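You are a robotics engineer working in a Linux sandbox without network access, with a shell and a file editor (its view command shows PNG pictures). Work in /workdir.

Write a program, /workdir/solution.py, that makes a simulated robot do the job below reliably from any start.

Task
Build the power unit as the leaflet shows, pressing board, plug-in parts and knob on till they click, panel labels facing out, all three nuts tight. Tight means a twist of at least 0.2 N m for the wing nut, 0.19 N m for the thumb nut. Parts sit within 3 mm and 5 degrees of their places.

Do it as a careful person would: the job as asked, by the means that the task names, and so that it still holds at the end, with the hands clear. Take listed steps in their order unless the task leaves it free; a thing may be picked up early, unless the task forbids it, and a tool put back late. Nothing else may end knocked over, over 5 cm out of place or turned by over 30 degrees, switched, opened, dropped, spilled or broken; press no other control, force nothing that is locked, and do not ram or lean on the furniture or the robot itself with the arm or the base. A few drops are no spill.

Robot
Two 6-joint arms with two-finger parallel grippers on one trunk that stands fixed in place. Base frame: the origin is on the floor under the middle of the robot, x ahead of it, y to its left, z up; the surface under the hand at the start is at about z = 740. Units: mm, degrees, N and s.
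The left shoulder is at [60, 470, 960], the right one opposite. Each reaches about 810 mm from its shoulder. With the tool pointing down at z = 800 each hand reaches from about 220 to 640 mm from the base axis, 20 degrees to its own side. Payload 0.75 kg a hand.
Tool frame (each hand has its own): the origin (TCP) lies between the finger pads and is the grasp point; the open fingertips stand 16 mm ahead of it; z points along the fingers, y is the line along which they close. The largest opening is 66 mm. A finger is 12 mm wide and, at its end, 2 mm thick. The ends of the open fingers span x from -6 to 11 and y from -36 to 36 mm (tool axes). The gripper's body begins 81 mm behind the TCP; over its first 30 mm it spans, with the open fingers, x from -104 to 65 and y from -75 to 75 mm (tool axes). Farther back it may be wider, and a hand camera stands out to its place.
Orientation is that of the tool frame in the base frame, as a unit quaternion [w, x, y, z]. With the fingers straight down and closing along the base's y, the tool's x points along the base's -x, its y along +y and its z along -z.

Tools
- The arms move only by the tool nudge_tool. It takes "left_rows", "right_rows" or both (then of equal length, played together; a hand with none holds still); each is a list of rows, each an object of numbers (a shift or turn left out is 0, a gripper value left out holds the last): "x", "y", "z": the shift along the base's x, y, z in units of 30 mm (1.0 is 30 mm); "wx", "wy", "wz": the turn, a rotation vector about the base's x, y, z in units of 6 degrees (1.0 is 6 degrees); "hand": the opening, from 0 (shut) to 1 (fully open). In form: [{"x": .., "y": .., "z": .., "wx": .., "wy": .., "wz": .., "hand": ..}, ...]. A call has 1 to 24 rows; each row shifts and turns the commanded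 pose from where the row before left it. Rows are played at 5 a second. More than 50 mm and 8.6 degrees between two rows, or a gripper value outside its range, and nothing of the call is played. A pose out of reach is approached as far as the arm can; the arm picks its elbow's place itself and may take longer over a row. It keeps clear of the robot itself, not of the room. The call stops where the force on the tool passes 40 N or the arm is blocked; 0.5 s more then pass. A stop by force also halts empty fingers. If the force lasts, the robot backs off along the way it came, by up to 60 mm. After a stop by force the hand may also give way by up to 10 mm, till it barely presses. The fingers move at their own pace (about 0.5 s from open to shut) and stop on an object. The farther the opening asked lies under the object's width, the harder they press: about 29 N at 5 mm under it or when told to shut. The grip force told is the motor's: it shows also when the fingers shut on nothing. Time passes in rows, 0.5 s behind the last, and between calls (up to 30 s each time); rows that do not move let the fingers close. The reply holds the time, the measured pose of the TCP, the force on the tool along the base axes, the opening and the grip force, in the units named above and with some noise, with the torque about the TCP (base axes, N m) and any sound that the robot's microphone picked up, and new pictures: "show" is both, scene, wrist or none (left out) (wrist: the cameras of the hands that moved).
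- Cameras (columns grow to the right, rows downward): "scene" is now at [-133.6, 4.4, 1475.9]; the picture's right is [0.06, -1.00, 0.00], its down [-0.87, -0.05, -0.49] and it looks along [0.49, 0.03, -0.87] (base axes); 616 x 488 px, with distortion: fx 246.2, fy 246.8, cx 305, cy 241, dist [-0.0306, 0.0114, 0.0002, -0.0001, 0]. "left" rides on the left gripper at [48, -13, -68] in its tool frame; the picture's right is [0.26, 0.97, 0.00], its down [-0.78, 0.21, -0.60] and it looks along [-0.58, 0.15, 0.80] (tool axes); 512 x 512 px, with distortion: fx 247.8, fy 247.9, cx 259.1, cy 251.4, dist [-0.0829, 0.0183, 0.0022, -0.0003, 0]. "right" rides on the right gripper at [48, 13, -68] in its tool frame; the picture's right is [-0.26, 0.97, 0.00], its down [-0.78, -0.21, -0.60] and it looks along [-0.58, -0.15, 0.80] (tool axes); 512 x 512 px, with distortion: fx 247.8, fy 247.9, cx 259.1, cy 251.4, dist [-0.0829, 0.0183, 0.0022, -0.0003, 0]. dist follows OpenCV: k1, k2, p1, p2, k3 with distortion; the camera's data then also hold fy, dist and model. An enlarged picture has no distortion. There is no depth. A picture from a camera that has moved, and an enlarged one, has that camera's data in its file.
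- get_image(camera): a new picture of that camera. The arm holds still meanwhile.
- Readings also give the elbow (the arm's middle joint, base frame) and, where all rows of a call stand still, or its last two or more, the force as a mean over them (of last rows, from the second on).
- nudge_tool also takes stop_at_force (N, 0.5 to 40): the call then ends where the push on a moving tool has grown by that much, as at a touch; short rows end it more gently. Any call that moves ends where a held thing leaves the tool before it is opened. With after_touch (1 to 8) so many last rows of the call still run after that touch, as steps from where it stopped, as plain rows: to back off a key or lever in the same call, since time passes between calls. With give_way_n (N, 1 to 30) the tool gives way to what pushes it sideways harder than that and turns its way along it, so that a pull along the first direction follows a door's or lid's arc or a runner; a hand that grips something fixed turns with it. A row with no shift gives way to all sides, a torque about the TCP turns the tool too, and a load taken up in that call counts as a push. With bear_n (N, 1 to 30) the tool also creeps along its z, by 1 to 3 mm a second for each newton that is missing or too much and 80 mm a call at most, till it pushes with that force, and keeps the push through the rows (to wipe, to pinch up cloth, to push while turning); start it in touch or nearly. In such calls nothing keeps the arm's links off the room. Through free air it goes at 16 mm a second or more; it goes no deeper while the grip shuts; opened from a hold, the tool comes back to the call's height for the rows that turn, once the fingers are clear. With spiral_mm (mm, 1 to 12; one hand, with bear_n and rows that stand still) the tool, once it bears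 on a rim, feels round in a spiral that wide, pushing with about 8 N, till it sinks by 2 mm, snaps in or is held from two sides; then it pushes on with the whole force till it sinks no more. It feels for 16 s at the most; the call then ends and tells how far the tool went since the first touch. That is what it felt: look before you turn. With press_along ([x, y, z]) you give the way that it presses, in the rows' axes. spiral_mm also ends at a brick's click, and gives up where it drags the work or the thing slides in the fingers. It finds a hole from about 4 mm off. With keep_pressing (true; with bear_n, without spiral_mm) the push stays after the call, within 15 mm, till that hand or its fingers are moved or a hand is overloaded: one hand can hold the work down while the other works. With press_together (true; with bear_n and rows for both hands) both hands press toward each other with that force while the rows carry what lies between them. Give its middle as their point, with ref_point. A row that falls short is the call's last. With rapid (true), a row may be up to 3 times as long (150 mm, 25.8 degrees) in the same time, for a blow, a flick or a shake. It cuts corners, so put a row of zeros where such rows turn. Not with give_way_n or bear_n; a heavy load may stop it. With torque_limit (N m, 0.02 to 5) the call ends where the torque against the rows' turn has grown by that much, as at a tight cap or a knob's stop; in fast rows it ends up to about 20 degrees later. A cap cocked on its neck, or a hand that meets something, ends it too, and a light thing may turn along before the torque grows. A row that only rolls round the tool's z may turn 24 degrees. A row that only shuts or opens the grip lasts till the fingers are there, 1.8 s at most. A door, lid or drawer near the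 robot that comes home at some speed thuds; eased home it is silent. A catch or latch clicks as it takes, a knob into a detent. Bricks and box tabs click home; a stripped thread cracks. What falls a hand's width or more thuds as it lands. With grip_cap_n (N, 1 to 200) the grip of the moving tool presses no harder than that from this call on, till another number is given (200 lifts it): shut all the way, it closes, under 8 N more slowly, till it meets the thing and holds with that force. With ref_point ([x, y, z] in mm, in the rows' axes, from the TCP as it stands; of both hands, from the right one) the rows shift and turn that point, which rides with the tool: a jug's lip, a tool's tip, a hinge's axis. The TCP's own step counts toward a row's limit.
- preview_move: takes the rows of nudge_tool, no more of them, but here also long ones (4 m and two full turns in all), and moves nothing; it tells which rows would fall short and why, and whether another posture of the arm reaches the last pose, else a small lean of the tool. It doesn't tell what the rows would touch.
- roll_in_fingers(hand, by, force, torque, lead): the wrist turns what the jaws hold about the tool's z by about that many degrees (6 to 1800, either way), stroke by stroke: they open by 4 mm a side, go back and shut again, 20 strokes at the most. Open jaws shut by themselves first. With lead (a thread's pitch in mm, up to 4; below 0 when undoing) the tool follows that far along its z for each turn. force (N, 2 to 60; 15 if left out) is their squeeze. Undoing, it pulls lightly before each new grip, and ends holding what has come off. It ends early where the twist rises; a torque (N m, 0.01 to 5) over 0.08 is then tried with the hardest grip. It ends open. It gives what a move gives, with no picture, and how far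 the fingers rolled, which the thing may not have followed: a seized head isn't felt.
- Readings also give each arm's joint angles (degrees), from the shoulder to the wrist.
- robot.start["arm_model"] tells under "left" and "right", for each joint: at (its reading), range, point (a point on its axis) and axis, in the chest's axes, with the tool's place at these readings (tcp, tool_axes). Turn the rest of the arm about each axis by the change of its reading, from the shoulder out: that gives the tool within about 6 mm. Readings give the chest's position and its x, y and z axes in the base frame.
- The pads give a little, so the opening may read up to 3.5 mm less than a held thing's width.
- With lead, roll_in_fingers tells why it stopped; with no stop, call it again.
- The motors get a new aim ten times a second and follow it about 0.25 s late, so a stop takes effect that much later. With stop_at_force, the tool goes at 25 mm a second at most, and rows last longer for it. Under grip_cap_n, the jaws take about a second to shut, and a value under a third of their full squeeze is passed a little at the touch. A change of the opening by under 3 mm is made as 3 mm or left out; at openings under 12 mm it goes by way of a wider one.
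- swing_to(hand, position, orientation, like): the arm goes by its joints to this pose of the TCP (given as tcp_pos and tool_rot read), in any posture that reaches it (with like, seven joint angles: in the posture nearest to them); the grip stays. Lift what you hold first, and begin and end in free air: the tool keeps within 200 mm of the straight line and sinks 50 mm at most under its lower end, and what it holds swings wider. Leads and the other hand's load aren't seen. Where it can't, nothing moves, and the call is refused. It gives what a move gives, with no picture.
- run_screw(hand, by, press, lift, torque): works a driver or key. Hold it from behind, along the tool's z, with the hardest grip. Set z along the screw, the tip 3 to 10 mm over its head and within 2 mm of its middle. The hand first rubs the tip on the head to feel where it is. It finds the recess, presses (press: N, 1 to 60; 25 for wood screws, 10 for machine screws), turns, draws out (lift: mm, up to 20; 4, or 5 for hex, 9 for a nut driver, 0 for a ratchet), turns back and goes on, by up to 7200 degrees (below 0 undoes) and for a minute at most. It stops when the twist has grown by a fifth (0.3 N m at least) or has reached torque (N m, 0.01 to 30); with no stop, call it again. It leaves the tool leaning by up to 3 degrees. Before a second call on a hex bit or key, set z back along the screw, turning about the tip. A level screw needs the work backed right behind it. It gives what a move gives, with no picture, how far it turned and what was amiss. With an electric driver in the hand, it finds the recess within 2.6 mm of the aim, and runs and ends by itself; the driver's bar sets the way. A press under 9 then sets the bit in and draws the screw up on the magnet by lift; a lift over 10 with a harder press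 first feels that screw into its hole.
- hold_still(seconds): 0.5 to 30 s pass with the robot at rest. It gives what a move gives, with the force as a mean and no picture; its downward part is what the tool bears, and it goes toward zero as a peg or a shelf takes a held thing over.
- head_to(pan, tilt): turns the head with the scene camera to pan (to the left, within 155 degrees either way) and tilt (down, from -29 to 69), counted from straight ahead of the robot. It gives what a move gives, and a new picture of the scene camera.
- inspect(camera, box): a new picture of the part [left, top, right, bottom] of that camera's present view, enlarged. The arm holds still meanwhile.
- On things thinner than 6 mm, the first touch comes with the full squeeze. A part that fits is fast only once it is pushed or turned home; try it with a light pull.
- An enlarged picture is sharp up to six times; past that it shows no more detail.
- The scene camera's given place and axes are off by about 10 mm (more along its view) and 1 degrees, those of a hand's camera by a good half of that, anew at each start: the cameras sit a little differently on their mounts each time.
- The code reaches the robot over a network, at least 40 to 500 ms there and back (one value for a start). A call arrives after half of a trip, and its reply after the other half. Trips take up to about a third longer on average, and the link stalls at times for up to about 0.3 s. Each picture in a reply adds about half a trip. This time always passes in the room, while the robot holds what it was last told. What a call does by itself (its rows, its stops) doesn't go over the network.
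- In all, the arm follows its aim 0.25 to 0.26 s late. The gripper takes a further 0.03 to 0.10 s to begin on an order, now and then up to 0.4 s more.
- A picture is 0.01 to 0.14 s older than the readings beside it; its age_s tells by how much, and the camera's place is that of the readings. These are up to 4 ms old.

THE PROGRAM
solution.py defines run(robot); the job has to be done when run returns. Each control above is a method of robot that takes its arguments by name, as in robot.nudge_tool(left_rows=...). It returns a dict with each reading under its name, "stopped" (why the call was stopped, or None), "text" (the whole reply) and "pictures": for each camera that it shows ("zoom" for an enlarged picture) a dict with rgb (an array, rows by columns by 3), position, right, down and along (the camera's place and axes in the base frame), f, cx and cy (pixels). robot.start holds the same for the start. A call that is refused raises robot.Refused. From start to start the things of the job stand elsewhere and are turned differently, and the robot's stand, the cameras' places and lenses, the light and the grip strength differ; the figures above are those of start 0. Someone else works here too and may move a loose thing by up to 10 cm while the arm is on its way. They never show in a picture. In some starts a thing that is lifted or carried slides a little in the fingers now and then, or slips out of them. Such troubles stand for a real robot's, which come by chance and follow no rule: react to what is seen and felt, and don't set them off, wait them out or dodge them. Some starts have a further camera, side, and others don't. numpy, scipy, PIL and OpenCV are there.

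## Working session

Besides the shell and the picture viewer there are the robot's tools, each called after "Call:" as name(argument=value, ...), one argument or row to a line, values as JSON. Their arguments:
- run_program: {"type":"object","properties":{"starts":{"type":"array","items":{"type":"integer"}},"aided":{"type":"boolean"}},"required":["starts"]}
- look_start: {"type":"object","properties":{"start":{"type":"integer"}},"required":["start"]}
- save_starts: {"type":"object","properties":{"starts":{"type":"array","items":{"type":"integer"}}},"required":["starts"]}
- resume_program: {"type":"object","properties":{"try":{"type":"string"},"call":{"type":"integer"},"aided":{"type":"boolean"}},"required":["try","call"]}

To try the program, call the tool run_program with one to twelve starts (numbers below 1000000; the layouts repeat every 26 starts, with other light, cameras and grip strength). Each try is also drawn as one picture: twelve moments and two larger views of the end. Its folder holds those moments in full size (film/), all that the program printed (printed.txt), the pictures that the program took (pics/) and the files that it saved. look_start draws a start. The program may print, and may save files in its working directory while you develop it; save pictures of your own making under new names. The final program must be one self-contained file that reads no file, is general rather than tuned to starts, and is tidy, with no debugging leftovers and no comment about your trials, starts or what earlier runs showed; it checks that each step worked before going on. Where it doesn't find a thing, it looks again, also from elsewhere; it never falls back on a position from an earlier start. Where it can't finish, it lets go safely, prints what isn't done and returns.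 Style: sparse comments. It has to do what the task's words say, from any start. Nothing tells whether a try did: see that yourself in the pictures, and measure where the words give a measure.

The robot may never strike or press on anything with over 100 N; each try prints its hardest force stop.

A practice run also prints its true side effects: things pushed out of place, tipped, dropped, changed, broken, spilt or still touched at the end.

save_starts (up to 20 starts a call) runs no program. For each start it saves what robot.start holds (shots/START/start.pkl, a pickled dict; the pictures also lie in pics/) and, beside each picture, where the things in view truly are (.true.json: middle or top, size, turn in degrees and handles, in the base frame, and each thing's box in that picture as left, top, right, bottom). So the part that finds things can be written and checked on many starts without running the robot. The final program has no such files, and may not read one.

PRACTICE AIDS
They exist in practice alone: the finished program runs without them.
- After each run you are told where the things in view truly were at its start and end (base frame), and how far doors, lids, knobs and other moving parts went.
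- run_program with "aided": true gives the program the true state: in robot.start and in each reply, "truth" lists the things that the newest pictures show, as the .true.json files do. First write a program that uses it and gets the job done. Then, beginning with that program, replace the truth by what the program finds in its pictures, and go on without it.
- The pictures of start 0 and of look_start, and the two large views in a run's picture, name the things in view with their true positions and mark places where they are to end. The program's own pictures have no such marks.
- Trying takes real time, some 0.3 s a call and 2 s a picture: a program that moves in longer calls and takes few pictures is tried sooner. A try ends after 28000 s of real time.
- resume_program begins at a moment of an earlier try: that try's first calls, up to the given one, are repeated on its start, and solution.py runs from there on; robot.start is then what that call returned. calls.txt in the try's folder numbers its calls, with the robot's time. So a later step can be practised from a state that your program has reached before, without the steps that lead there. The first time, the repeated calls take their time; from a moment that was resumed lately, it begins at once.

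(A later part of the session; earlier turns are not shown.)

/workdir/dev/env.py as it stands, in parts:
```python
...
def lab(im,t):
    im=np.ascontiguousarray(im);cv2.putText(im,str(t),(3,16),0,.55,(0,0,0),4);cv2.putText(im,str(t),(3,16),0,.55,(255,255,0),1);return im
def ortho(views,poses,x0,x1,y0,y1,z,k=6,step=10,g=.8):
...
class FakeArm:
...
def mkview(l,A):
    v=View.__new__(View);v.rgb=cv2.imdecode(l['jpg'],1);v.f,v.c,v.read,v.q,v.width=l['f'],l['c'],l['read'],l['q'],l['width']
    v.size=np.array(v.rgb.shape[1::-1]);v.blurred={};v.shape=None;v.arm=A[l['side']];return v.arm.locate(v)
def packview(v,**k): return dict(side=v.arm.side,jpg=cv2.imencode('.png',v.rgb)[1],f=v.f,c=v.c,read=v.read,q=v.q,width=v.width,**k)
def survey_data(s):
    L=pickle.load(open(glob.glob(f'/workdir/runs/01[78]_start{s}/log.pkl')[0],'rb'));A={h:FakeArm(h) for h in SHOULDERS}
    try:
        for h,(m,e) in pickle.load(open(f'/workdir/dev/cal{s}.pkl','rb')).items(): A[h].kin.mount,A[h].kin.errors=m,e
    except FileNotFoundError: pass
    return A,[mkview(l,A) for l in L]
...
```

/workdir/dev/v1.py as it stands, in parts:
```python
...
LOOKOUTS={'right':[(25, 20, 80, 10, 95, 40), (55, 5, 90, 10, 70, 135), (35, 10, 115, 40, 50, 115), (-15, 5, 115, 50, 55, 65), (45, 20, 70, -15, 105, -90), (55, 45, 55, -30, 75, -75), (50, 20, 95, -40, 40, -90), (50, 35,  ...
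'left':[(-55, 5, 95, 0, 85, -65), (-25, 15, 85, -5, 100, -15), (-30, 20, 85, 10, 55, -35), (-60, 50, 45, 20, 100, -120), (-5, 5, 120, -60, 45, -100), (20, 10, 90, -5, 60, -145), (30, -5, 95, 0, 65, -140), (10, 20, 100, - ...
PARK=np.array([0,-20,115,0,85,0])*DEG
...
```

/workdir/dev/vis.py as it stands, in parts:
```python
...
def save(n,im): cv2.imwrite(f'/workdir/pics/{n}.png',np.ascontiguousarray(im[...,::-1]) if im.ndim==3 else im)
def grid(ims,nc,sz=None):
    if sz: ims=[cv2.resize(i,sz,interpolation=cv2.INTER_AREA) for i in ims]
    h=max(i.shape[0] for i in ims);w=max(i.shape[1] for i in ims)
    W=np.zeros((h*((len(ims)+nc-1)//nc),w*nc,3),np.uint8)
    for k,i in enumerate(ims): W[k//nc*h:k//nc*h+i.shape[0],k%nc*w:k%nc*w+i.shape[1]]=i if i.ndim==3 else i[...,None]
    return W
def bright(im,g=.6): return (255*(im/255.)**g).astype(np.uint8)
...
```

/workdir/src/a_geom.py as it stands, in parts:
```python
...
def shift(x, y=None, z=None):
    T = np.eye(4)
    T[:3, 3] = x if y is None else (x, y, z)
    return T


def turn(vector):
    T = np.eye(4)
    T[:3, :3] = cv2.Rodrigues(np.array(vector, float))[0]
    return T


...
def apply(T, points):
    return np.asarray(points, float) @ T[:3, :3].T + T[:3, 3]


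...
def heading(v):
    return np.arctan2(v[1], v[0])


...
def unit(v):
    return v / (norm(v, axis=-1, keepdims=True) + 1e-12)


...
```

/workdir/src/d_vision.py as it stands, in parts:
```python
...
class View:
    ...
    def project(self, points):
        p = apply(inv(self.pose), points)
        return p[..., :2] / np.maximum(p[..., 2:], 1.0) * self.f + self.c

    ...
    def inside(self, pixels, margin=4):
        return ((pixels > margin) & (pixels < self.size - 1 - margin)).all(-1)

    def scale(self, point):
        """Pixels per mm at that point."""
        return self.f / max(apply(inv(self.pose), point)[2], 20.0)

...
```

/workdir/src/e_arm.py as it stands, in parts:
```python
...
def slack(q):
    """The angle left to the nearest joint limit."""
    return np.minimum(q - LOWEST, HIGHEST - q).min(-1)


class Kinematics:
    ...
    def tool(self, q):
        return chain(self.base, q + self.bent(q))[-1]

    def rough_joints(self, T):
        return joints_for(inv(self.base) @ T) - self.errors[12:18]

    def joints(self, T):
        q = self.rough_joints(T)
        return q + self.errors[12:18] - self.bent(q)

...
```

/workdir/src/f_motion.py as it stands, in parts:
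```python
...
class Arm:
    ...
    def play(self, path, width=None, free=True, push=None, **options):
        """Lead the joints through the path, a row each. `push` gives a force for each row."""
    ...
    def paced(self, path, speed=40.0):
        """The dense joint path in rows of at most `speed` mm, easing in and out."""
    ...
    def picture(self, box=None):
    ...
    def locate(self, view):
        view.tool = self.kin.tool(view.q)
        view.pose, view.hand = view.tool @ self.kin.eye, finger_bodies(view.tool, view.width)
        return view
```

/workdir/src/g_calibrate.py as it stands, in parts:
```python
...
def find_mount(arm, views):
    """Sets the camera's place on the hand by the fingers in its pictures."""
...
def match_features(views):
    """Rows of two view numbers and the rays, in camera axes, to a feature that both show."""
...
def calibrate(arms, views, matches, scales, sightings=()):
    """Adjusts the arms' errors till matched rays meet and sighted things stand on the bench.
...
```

View /workdir/pics/c1.png

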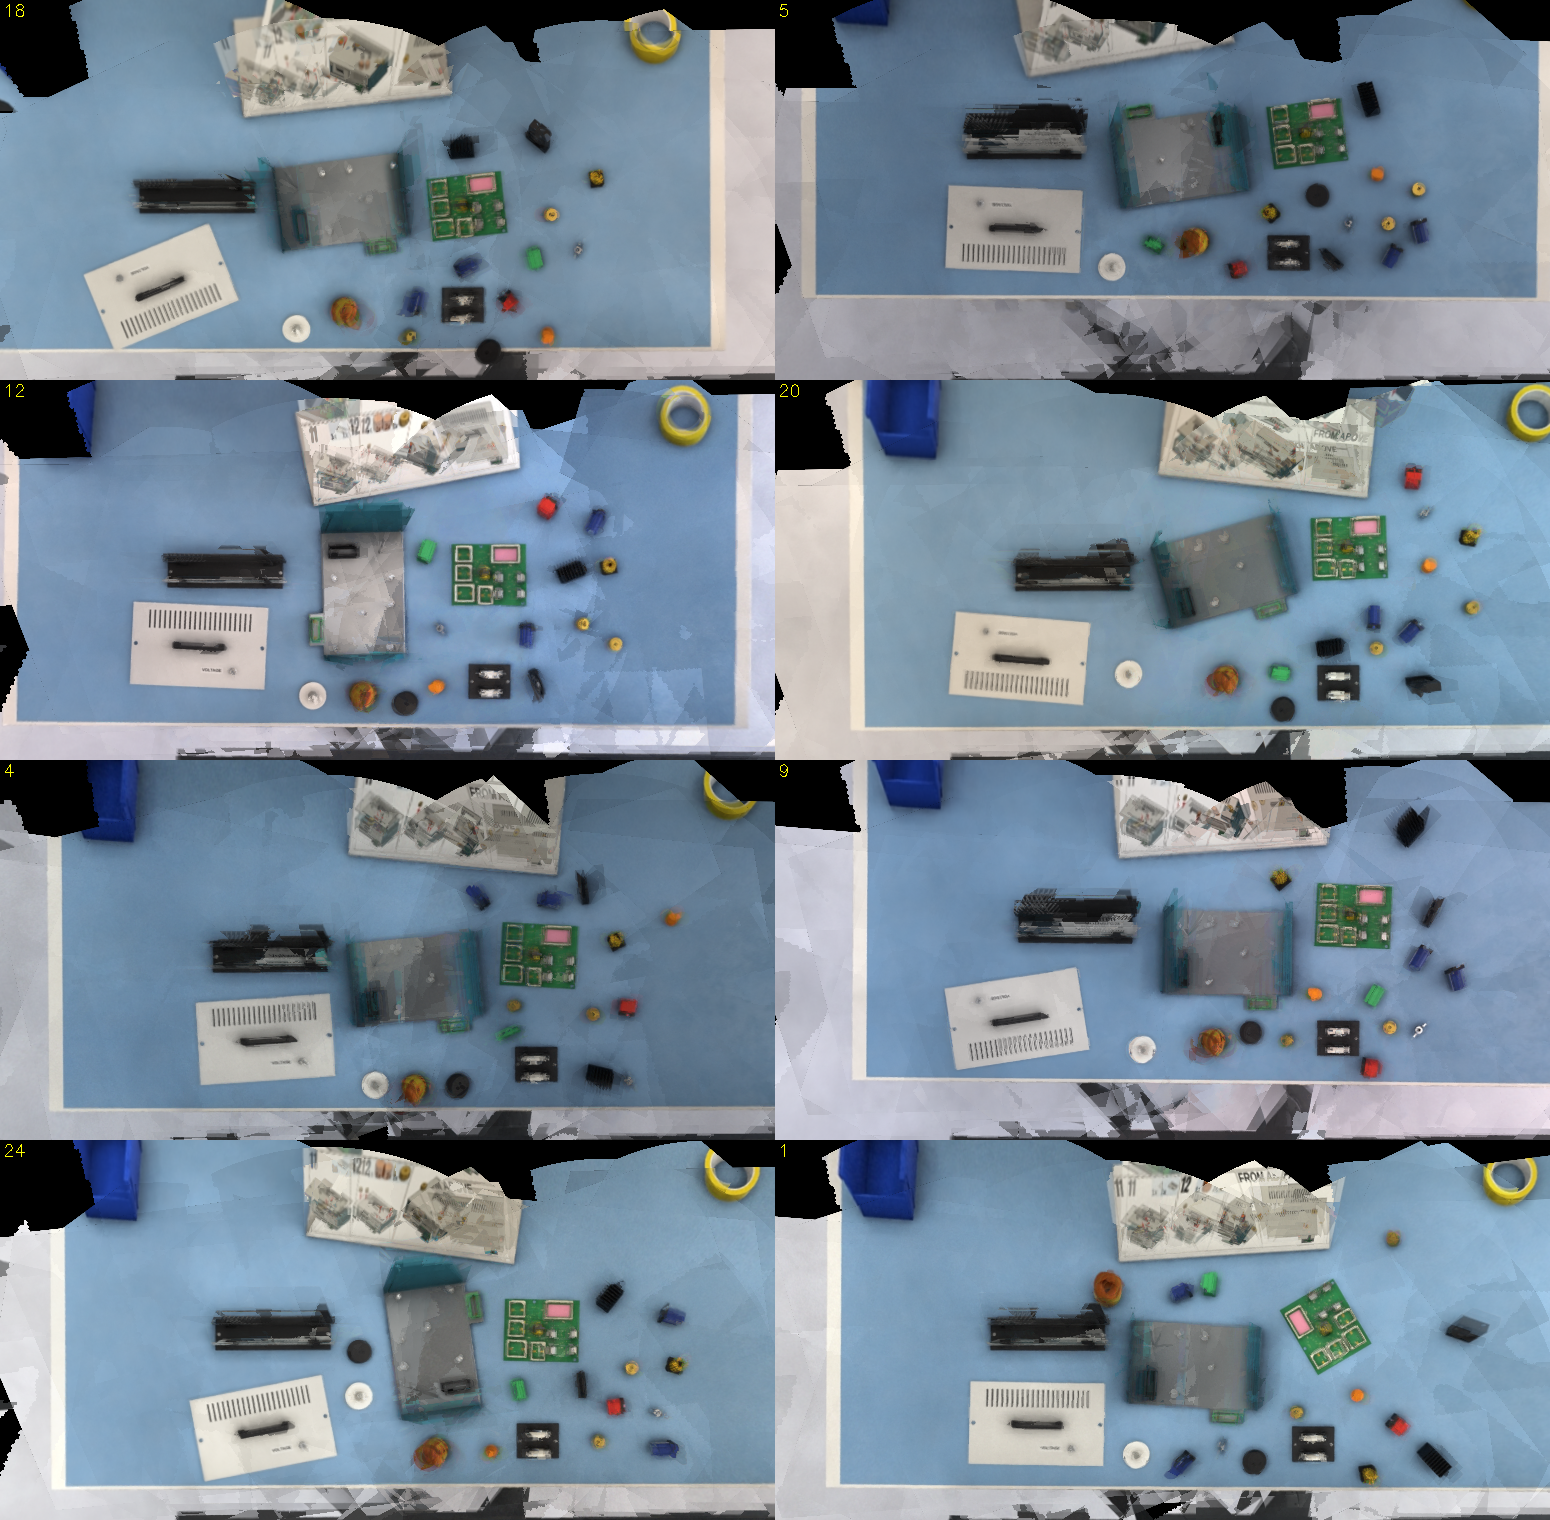

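```bash
cd /workdir
python3 - <<'EOF'
exec(open('/workdir/dev/env.py').read())
for f in ('S18','S18b'):
    S=pickle.load(open(f'dev/{f}.pkl','rb'));print(type(S),[ (k if isinstance(S,dict) else k[0]) for k in S])
ims=[]
for s,y in ((18,555),(12,505)):
  A,V=survey_data(s)
  for P,r in (((510,y,760),150),((294,y-530,745),60)):
    c=[v for v in V if v.inside(v.project(P),50) and v.project(P)[1]<200];c.sort(key=lambda v:-v.scale(P))
    for v in c[:2]:
        n=int(r*v.scale(P)*2);ims.append(bright(cv2.resize(cv2.getRectSubPix(v.rgb,(n,n),tuple(v.project(P))),(450,450),interpolation=2),.55))
save('c1',grid(ims,4))
EOF
```

```text
Traceback (most recent call last):
  File "<stdin>", line 3, in <module>
KeyError: 0
```

View /workdir/pics/c1.png

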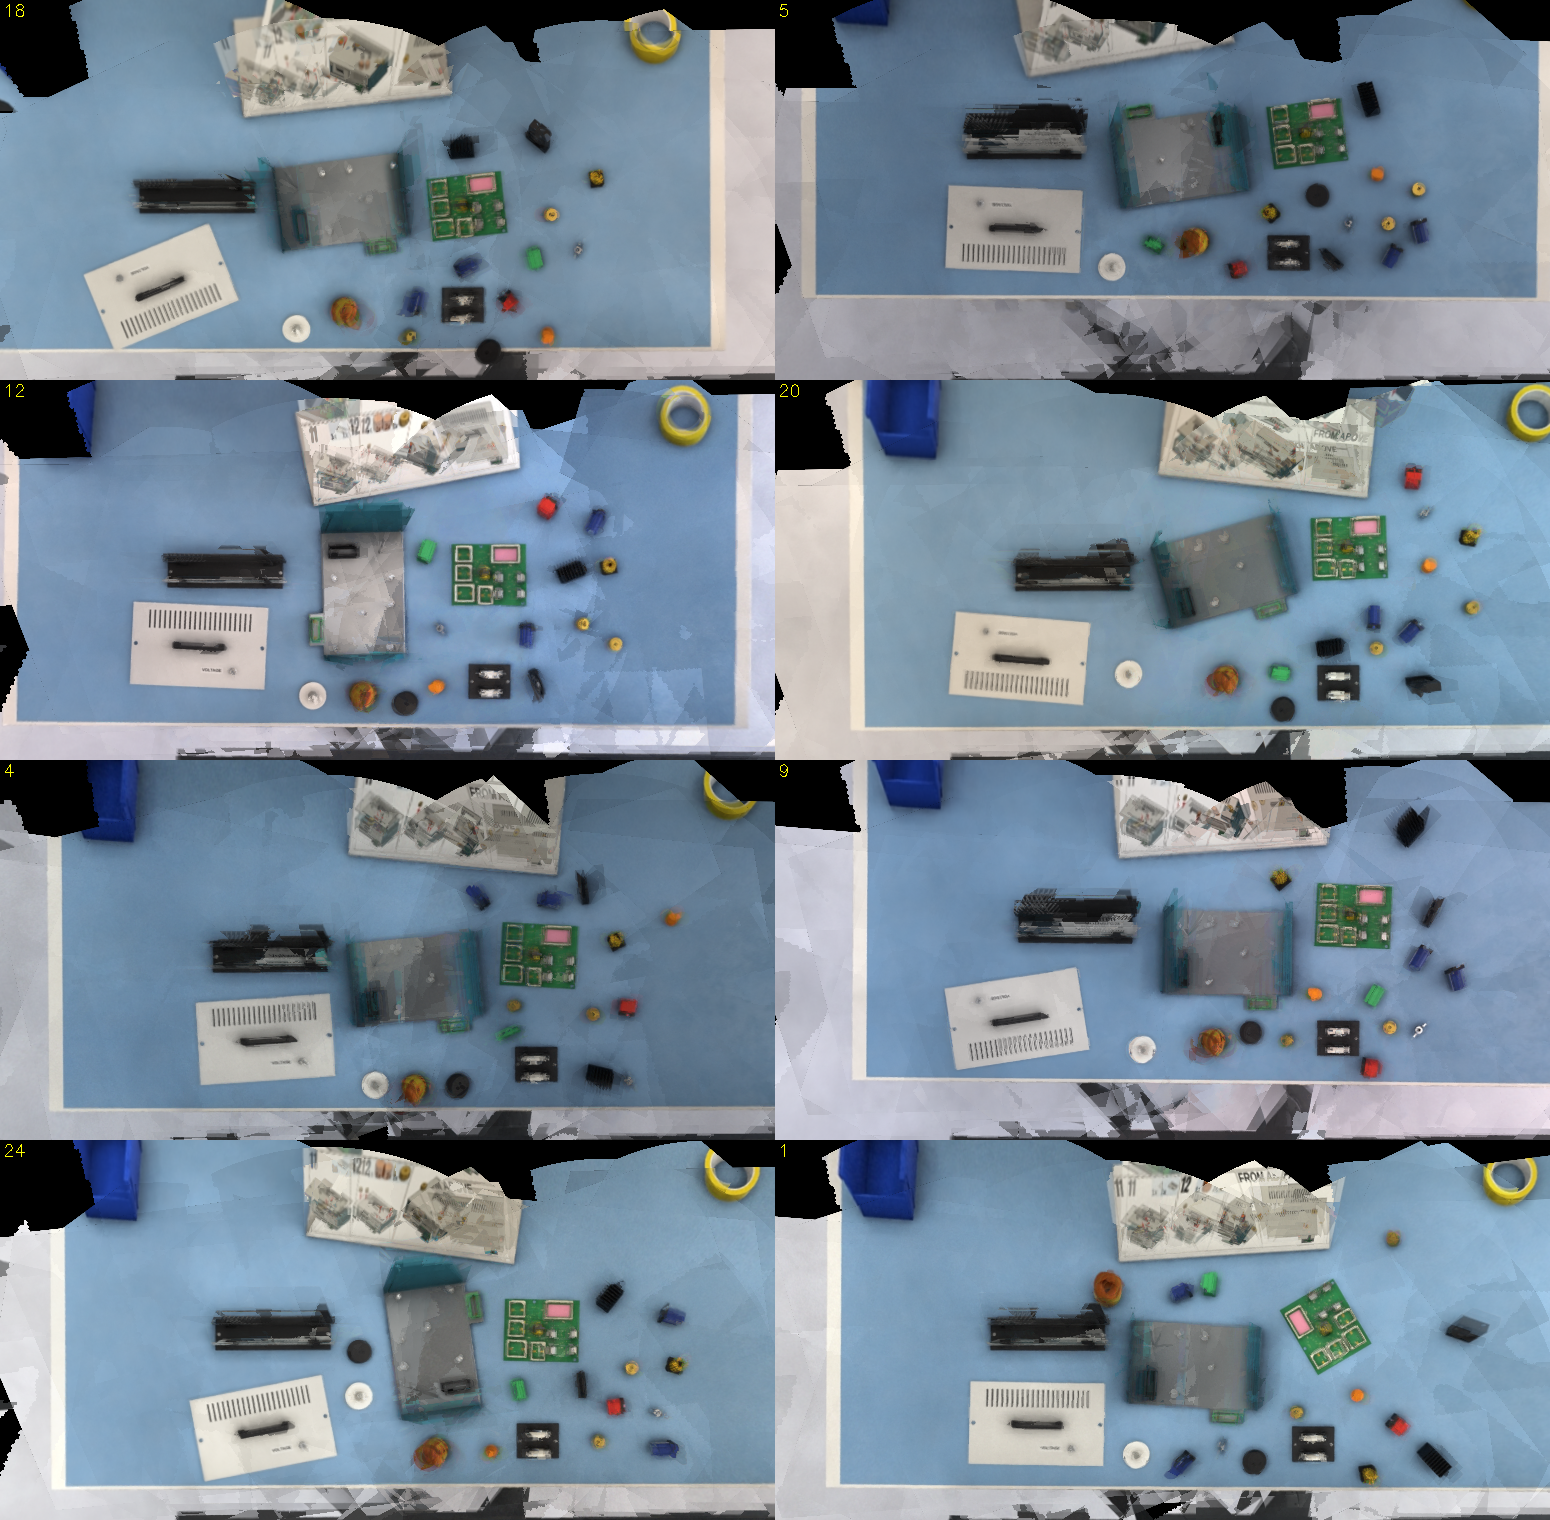

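```bash
cd /workdir; cat > solution.py <<'EOF'
exec(open('/workdir/dev/v1.py').read().split("if __name__")[0])
def run(robot):
    A={s:Arm(robot,s) for s in SHOULDERS};log=[];V=[];rng=np.random.default_rng(0)
    def go(a,q,w=None):
        s=a.play(a.paced(np.linspace(a.q,q,20)),w)
        if s: print('STOP',s)
    go(A['right'],PARK)
    for side,a in A.items():
        for i,q in enumerate(LOOKOUTS[side]):
            go(a,np.array(q)*DEG,(66,66,45,66,20)[i%5]);V.append(a.picture());log.append(packview(V[-1],tag='survey'))
        go(a,PARK,66);find_mount(a,[v for v in V if v.arm is a])
    for v in V: v.arm.locate(v)
    calibrate(A.values(),V,match_features(V),[8,6,4,3,2,1,.5,.3,.2,.15,.15])
    TG={'left':[('lid',332,626,752,75),('rack',510,555,770,140),('rackend',510,440,765,50),('seat',249,358,747,35),('transformer',286,263,755,40),('thumb nut',228,132,747,24),('capacitor',303,119,752,35),('holder',294,25,750,55)],
      'right':[('disc',205,-28,744,32),('knob',228,-144,748,24),('relay',304,-66,751,30),('terminal block',386,-120,747,32),('wing nut',402,-206,747,26),('thumb nut2',472,-152,747,24),('choke',543,-244,750,28),('fan',617,-126,765,42),('heat sink',600,26,756,40)]}
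    body=np.array([(x,y,z) for x in(-110,65) for y in(-82,82) for z in(-75,-135)]+[(0,36,16),(0,-36,16)])
    for side,a in A.items():
        for k,(name,*P,r) in enumerate(TG[side]):
            P=np.array(P,float)
            for roll in (-135,-45,45,135)[::1 if k%2 else -1]:
                best=None
                for _ in range(1500):
                    T=turn(np.r_[rng.normal(0,.3,2),0])@rz(rng.uniform(-3.2,3.2))@DOWN;d=rng.uniform(130,330)
                    T[:3,3]=P-apply(T@a.kin.eye,unit(np.array([0,rng.uniform(-.75,-.45),1]))*d);q=a.kin.rough_joints(T);b=apply(T,body)
                    if slack(q)<8*DEG or b[:,2].min()<(845 if side=='left' else 815) or (b[:,0]-.25*(b[:,2]-740)).max()>600 or b[:,0].min()<180: continue
                    c=d+abs(q[5]/DEG-roll)*2
                    if best is None or c<best[0]: best=c,q
                path=[]
                for q in np.linspace(a.q,best[1],20):
                    T=a.kin.tool(q);path.append(a.kin.joints(shift(0,0,max(0,(843 if side=='left' else 813)-apply(T,body)[:,2].min()))@T))
                a.play(a.paced(path));p=apply(inv(a.tool@a.kin.eye),P);uv=p[:2]/p[2]*V[0].f+256;h=max(43,r*1.2*248/p[2]);uv=np.clip(uv,h,512-h) if h<256 else np.array([256,256]);h=min(h,256)
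                log.append(packview(a.picture([*(uv-h),*(uv+h)]),tag=name,P=P))
        go(a,PARK)
    pickle.dump((log,{h:(a.kin.mount,a.kin.errors) for h,a in A.items()}),open('log.pkl','wb'))
EOF
```

```text
(no output)
```

Call:
run_program(
  starts=[18],
  aided=true,
)

```text
start 18: the program ran to its end; ended at 349 s after 195 calls; force stops 0; side effects: none; picture: runs/019_start18/film.png
truly, at the start (base frame, mm): unit chassis middle [485.0, 267.0, 781.0], turned -83.0 degrees; white transformer seat middle [249.0, 358.0, 747.0], turned 154.0 degrees; ring transformer middle [286.0, 263.0, 755.0], turned -88.0 degrees; clamp disc middle [205.0, -28.0, 744.0], turned 129.0 degrees; case fan middle [617.0, -126.0, 765.0], turned 140.0 degrees; white front panel middle [490.0, 555.0, 775.0], turned -90.0 degrees; black rear panel middle [530.0, 555.0, 775.0], turned -90.0 degrees; unit lid middle [332.0, 626.0, 753.0], turned 112.0 degrees; main board middle [491.0, 15.0, 752.0], turned -84.0 degrees; blue capacitor middle [303.0, 119.0, 752.0], turned -13.0 degrees; blue capacitor middle [371.0, 19.0, 752.0], turned -64.0 degrees; yellow choke middle [543.0, -244.0, 751.0], turned -172.0 degrees; red relay middle [304.0, -66.0, 751.0], turned -142.0 degrees; black heat sink middle [600.0, 26.0, 756.0], turned -86.0 degrees; white fuse middle [276.0, 25.0, 755.0], turned -90.0 degrees; white fuse middle [312.0, 25.0, 755.0], turned -90.0 degrees
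truly, at the end (base frame, mm): unit chassis middle [485.0, 267.0, 781.0], turned -83.0 degrees; white transformer seat middle [249.0, 358.0, 747.0], turned 154.0 degrees; ring transformer middle [286.0, 263.0, 755.0], turned -88.0 degrees; clamp disc middle [205.0, -28.0, 744.0], turned 129.0 degrees; case fan middle [617.0, -126.0, 765.0], turned 140.0 degrees; white front panel middle [490.0, 555.0, 775.0], turned -90.0 degrees; black rear panel middle [530.0, 555.0, 775.0], turned -90.0 degrees; unit lid middle [332.0, 626.0, 753.0], turned 112.0 degrees; main board middle [491.0, 15.0, 752.0], turned -84.0 degrees; blue capacitor middle [303.0, 119.0, 752.0], turned -13.0 degrees; blue capacitor middle [371.0, 19.0, 752.0], turned -64.0 degrees; yellow choke middle [543.0, -244.0, 751.0], turned -172.0 degrees; red relay middle [304.0, -66.0, 751.0], turned -142.0 degrees; black heat sink middle [600.0, 26.0, 756.0], turned -86.0 degrees; white fuse middle [276.0, 25.0, 755.0], turned -90.0 degrees; white fuse middle [312.0, 25.0, 755.0], turned -90.0 degrees
```

```bash
cd /workdir; cat >> dev/env.py <<'EOF'
def closeups():
    L,C=pickle.load(open('/workdir/runs/019_start18/log.pkl','rb'));A={h:FakeArm(h) for h in SHOULDERS};Z={}
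    for h,(m,e) in C.items(): A[h].kin.mount,A[h].kin.errors=m,e
    for l in L: v=mkview(l,A);v.P=l.get('P');Z.setdefault(l['tag'],[]).append(v)
    return A,Z
EOF
python3 - <<'EOF'
exec(open('/workdir/dev/env.py').read())
A,Z=closeups()
save('c1',grid([lab(bright(v.rgb,.6),k) for k in ('rack','rackend','holder','lid') for v in Z[k]],4,(440,440)))
save('c2',grid([lab(bright(v.rgb,.7),k) for k in Z if k not in ('survey','rack','rackend','holder','lid') for v in Z[k]],8,(240,240)))
EOF
```

```text
(no output)
```

View /workdir/pics/c1.png

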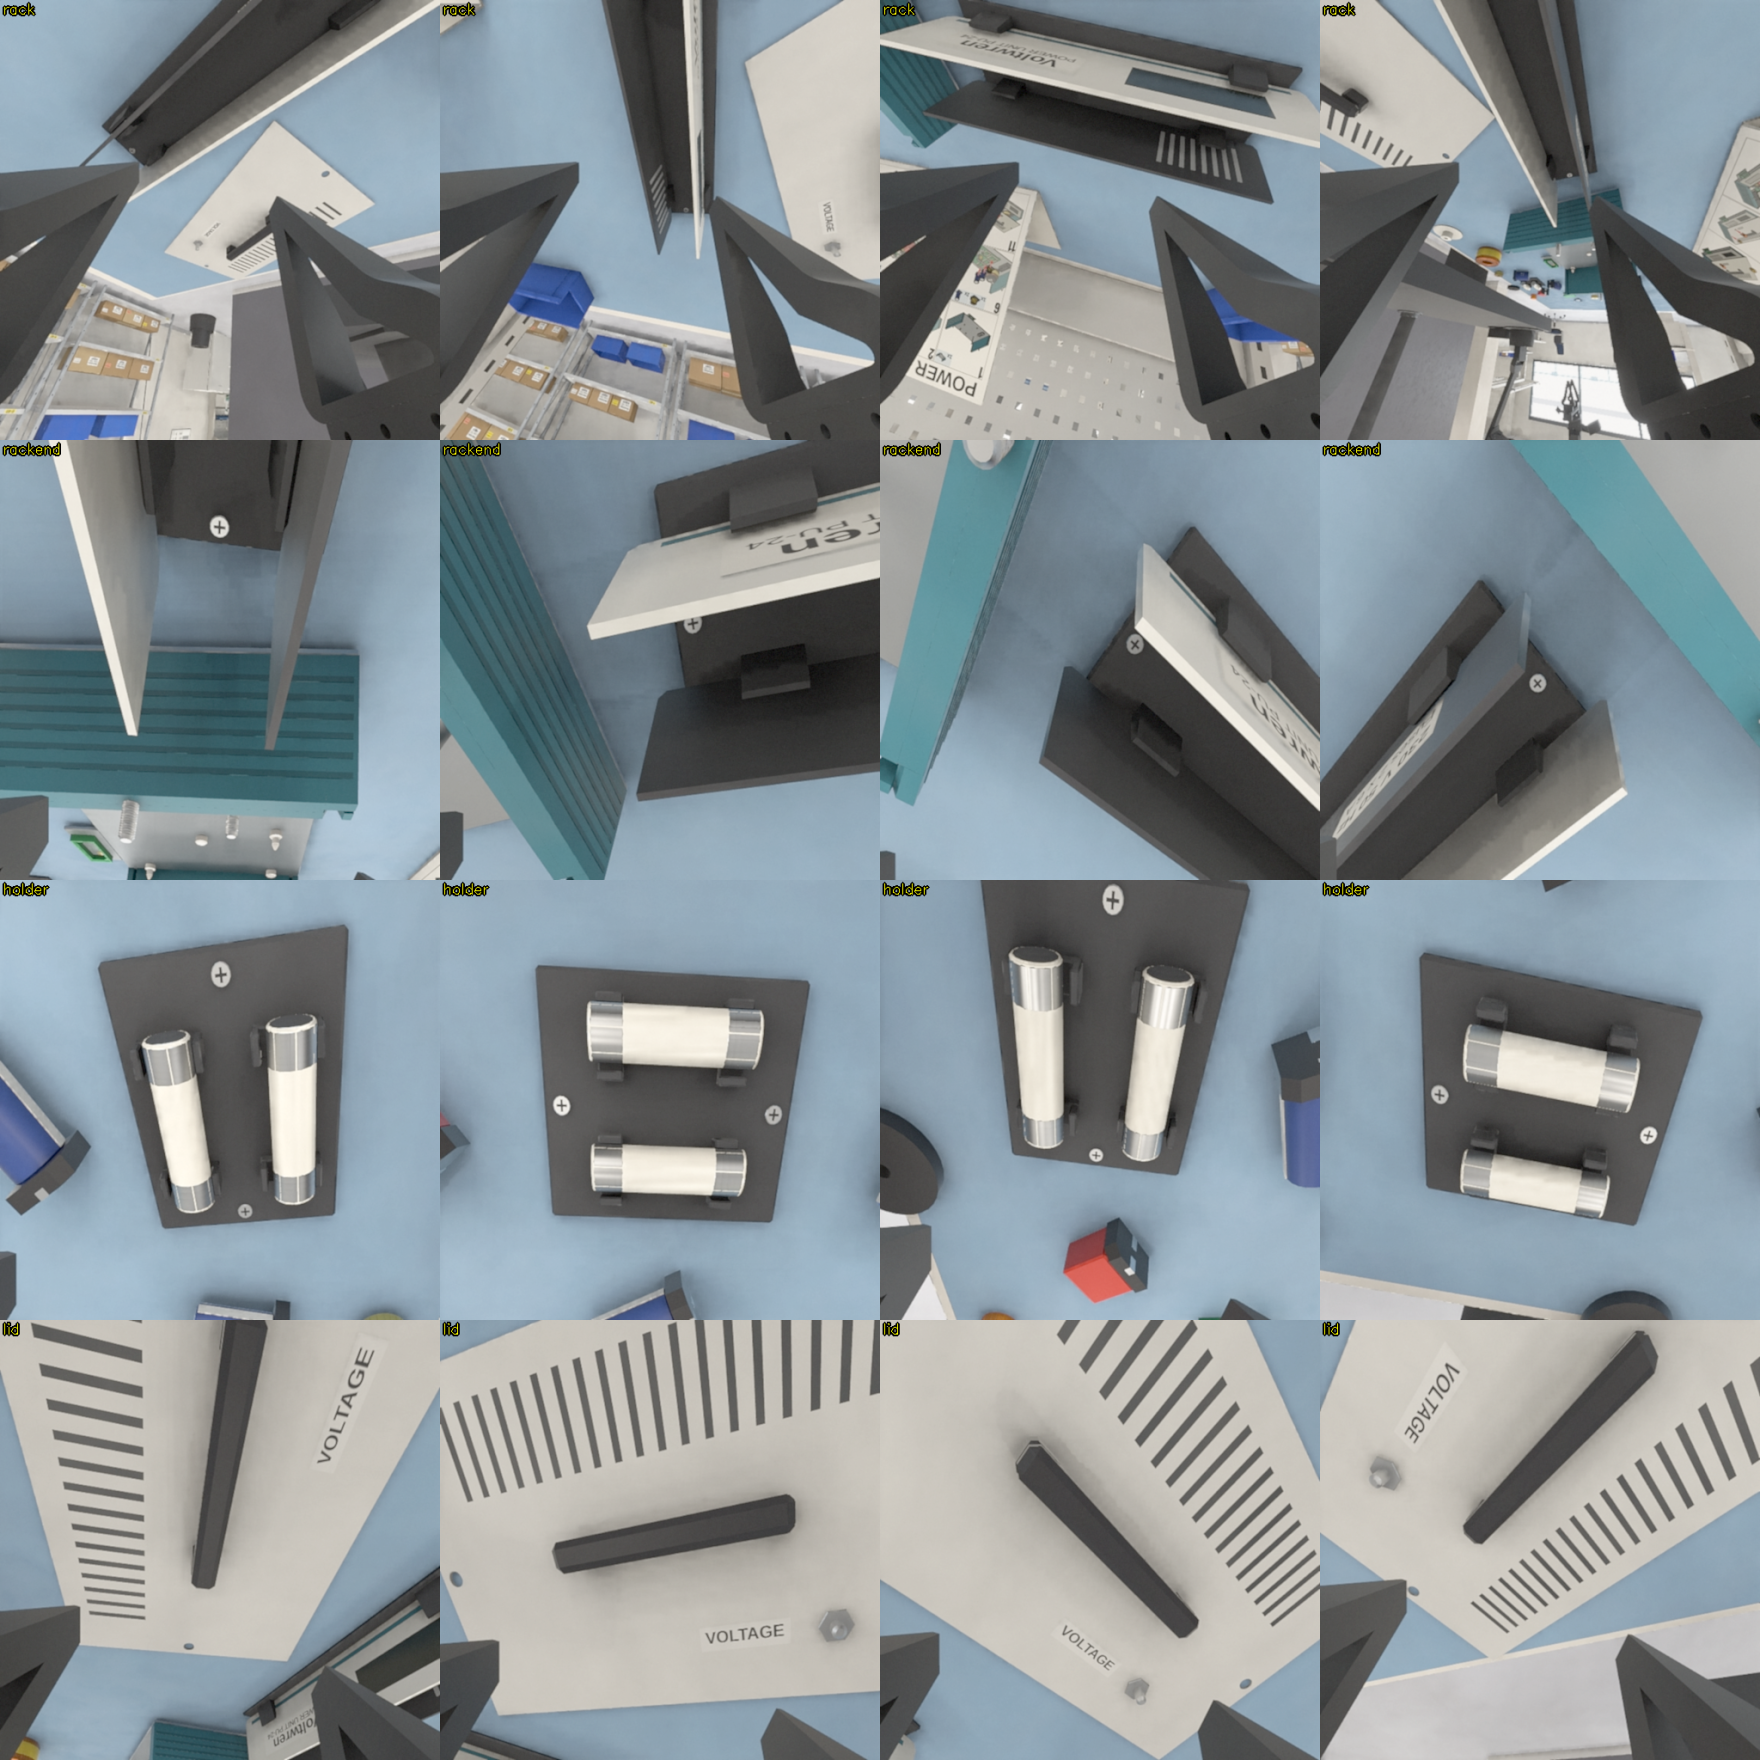

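View /workdir/pics/c2.png

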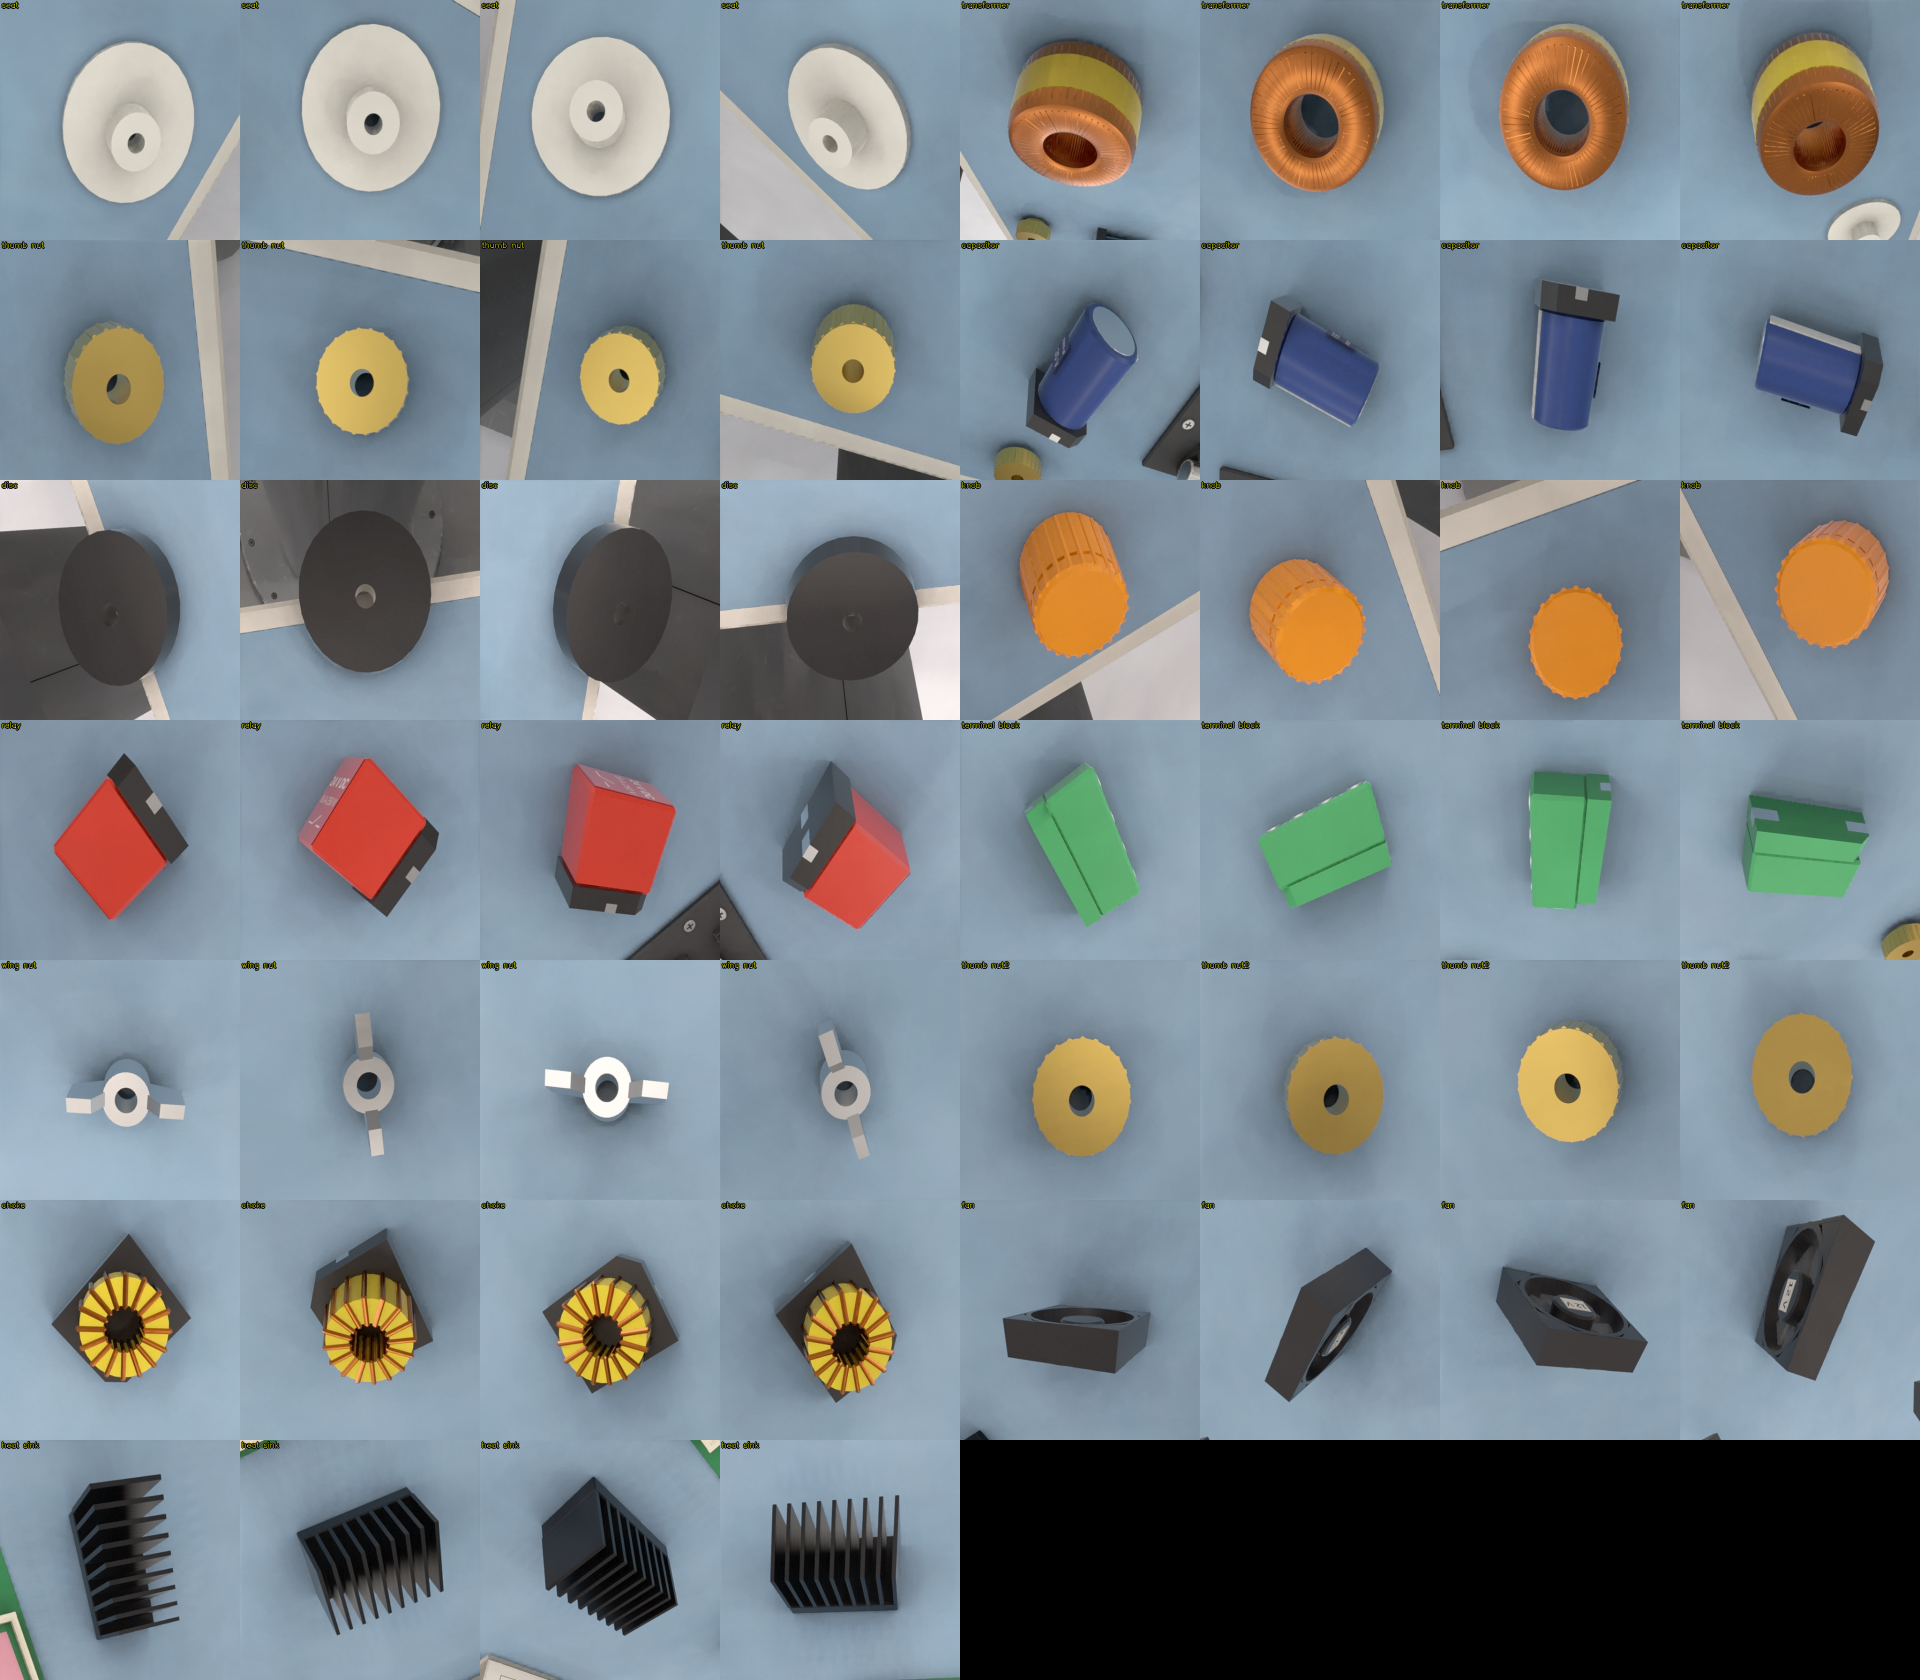

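```bash
cd /workdir; python3 - <<'EOF' 2>&1 | grep -v Warn
exec(open('/workdir/dev/env.py').read())
A,Z=closeups();V=Z['survey']
F=shift(490,555,744)@rz(-90*DEG);R=shift(530,555,744)@rz(-90*DEG)
def mo(vs,T,*a,**k): return ortho(vs,[T]*len(vs),*a,**k)
a=mo([Z['rack'][2]],F@rx(90*DEG),-130,130,-5,66,1,k=4,step=20)
b=mo([Z['rack'][2]],R@rx(90*DEG),-130,130,-5,66,1,k=4,step=20,g=.6)
c=mo([Z['rackend'][3]],R@rx(90*DEG),-130,130,-5,66,-1,k=4,step=20,g=.6)
d=mo(Z['rackend'][1:],shift(510,555,740)@rz(-90*DEG),50,140,-45,45,4,k=4,g=.6)
e=mo(Z['holder'],shift(294,25,740)@rz(-90*DEG),-50,50,-45,45,4,k=4,g=.6)
save('c1',grid([a,b,c,grid([d,e],2)],1))
# leaflet plane from triangulated features
for s in (18,12,20,4,1):
    A,V=survey_data(s);M=match_features(V);i,j=M[:,:2].T.astype(int);T=np.array([v.pose for v in V])
    a=np.einsum('nij,nj->ni',T[i,:3,:3],M[:,2:5]);b=np.einsum('nij,nj->ni',T[j,:3,:3],M[:,5:]);t=T[j,:3,3]-T[i,:3,3];n=np.cross(a,b)
    P=T[i,:3,3]+a*((np.cross(t,b)*n).sum(1)/(n*n).sum(1))[:,None];P=P[(abs((unit(n)*t).sum(1))<1.5)&(norm(n,axis=1)>.15)];P=P[(P[:,0]>620)&(P[:,0]<900)&(P[:,2]>765)&(abs(P[:,1]-120)<350)]
    rng=np.random.default_rng(0);best=(0,)
    for _ in range(500):
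        x=P[rng.choice(len(P),3,False)];n=unit(np.cross(x[1]-x[0],x[2]-x[0]));m=abs((P-x[0])@n)<2.5
        if norm(n)>.5 and m.sum()>best[0]: best=m.sum(),m
    Q=P[best[1]];n=np.linalg.svd(Q-Q.mean(0))[2][2];n*=np.sign(n[2]);print(s,len(P),len(Q),np.arccos(n[2])/DEG,heading(-n)/DEG,Q.min(0),Q.max(0))
EOF
```

```text
18 506 426 60.140574113749565 5.922630937938272 [675.23  66.99 765.6 ] [803.91 461.74 949.18]
12 522 459 60.43714687306242 10.717585087283005 [665.05 -67.69 765.6 ] [786.54 326.95 933.77]
20 562 514 60.2139713052713 -5.844875346773098 [ 673.88 -227.57  765.13] [770.4  169.1  873.33]
4 507 394 60.71497755089259 -5.329423954939522 [ 674.16 -149.77  765.47] [ 839.44  246.27 1003.76]
1 588 520 60.14638063799503 3.7169950436738723 [ 667.1  -138.36  765.09] [801.07 259.48 990.93]
```

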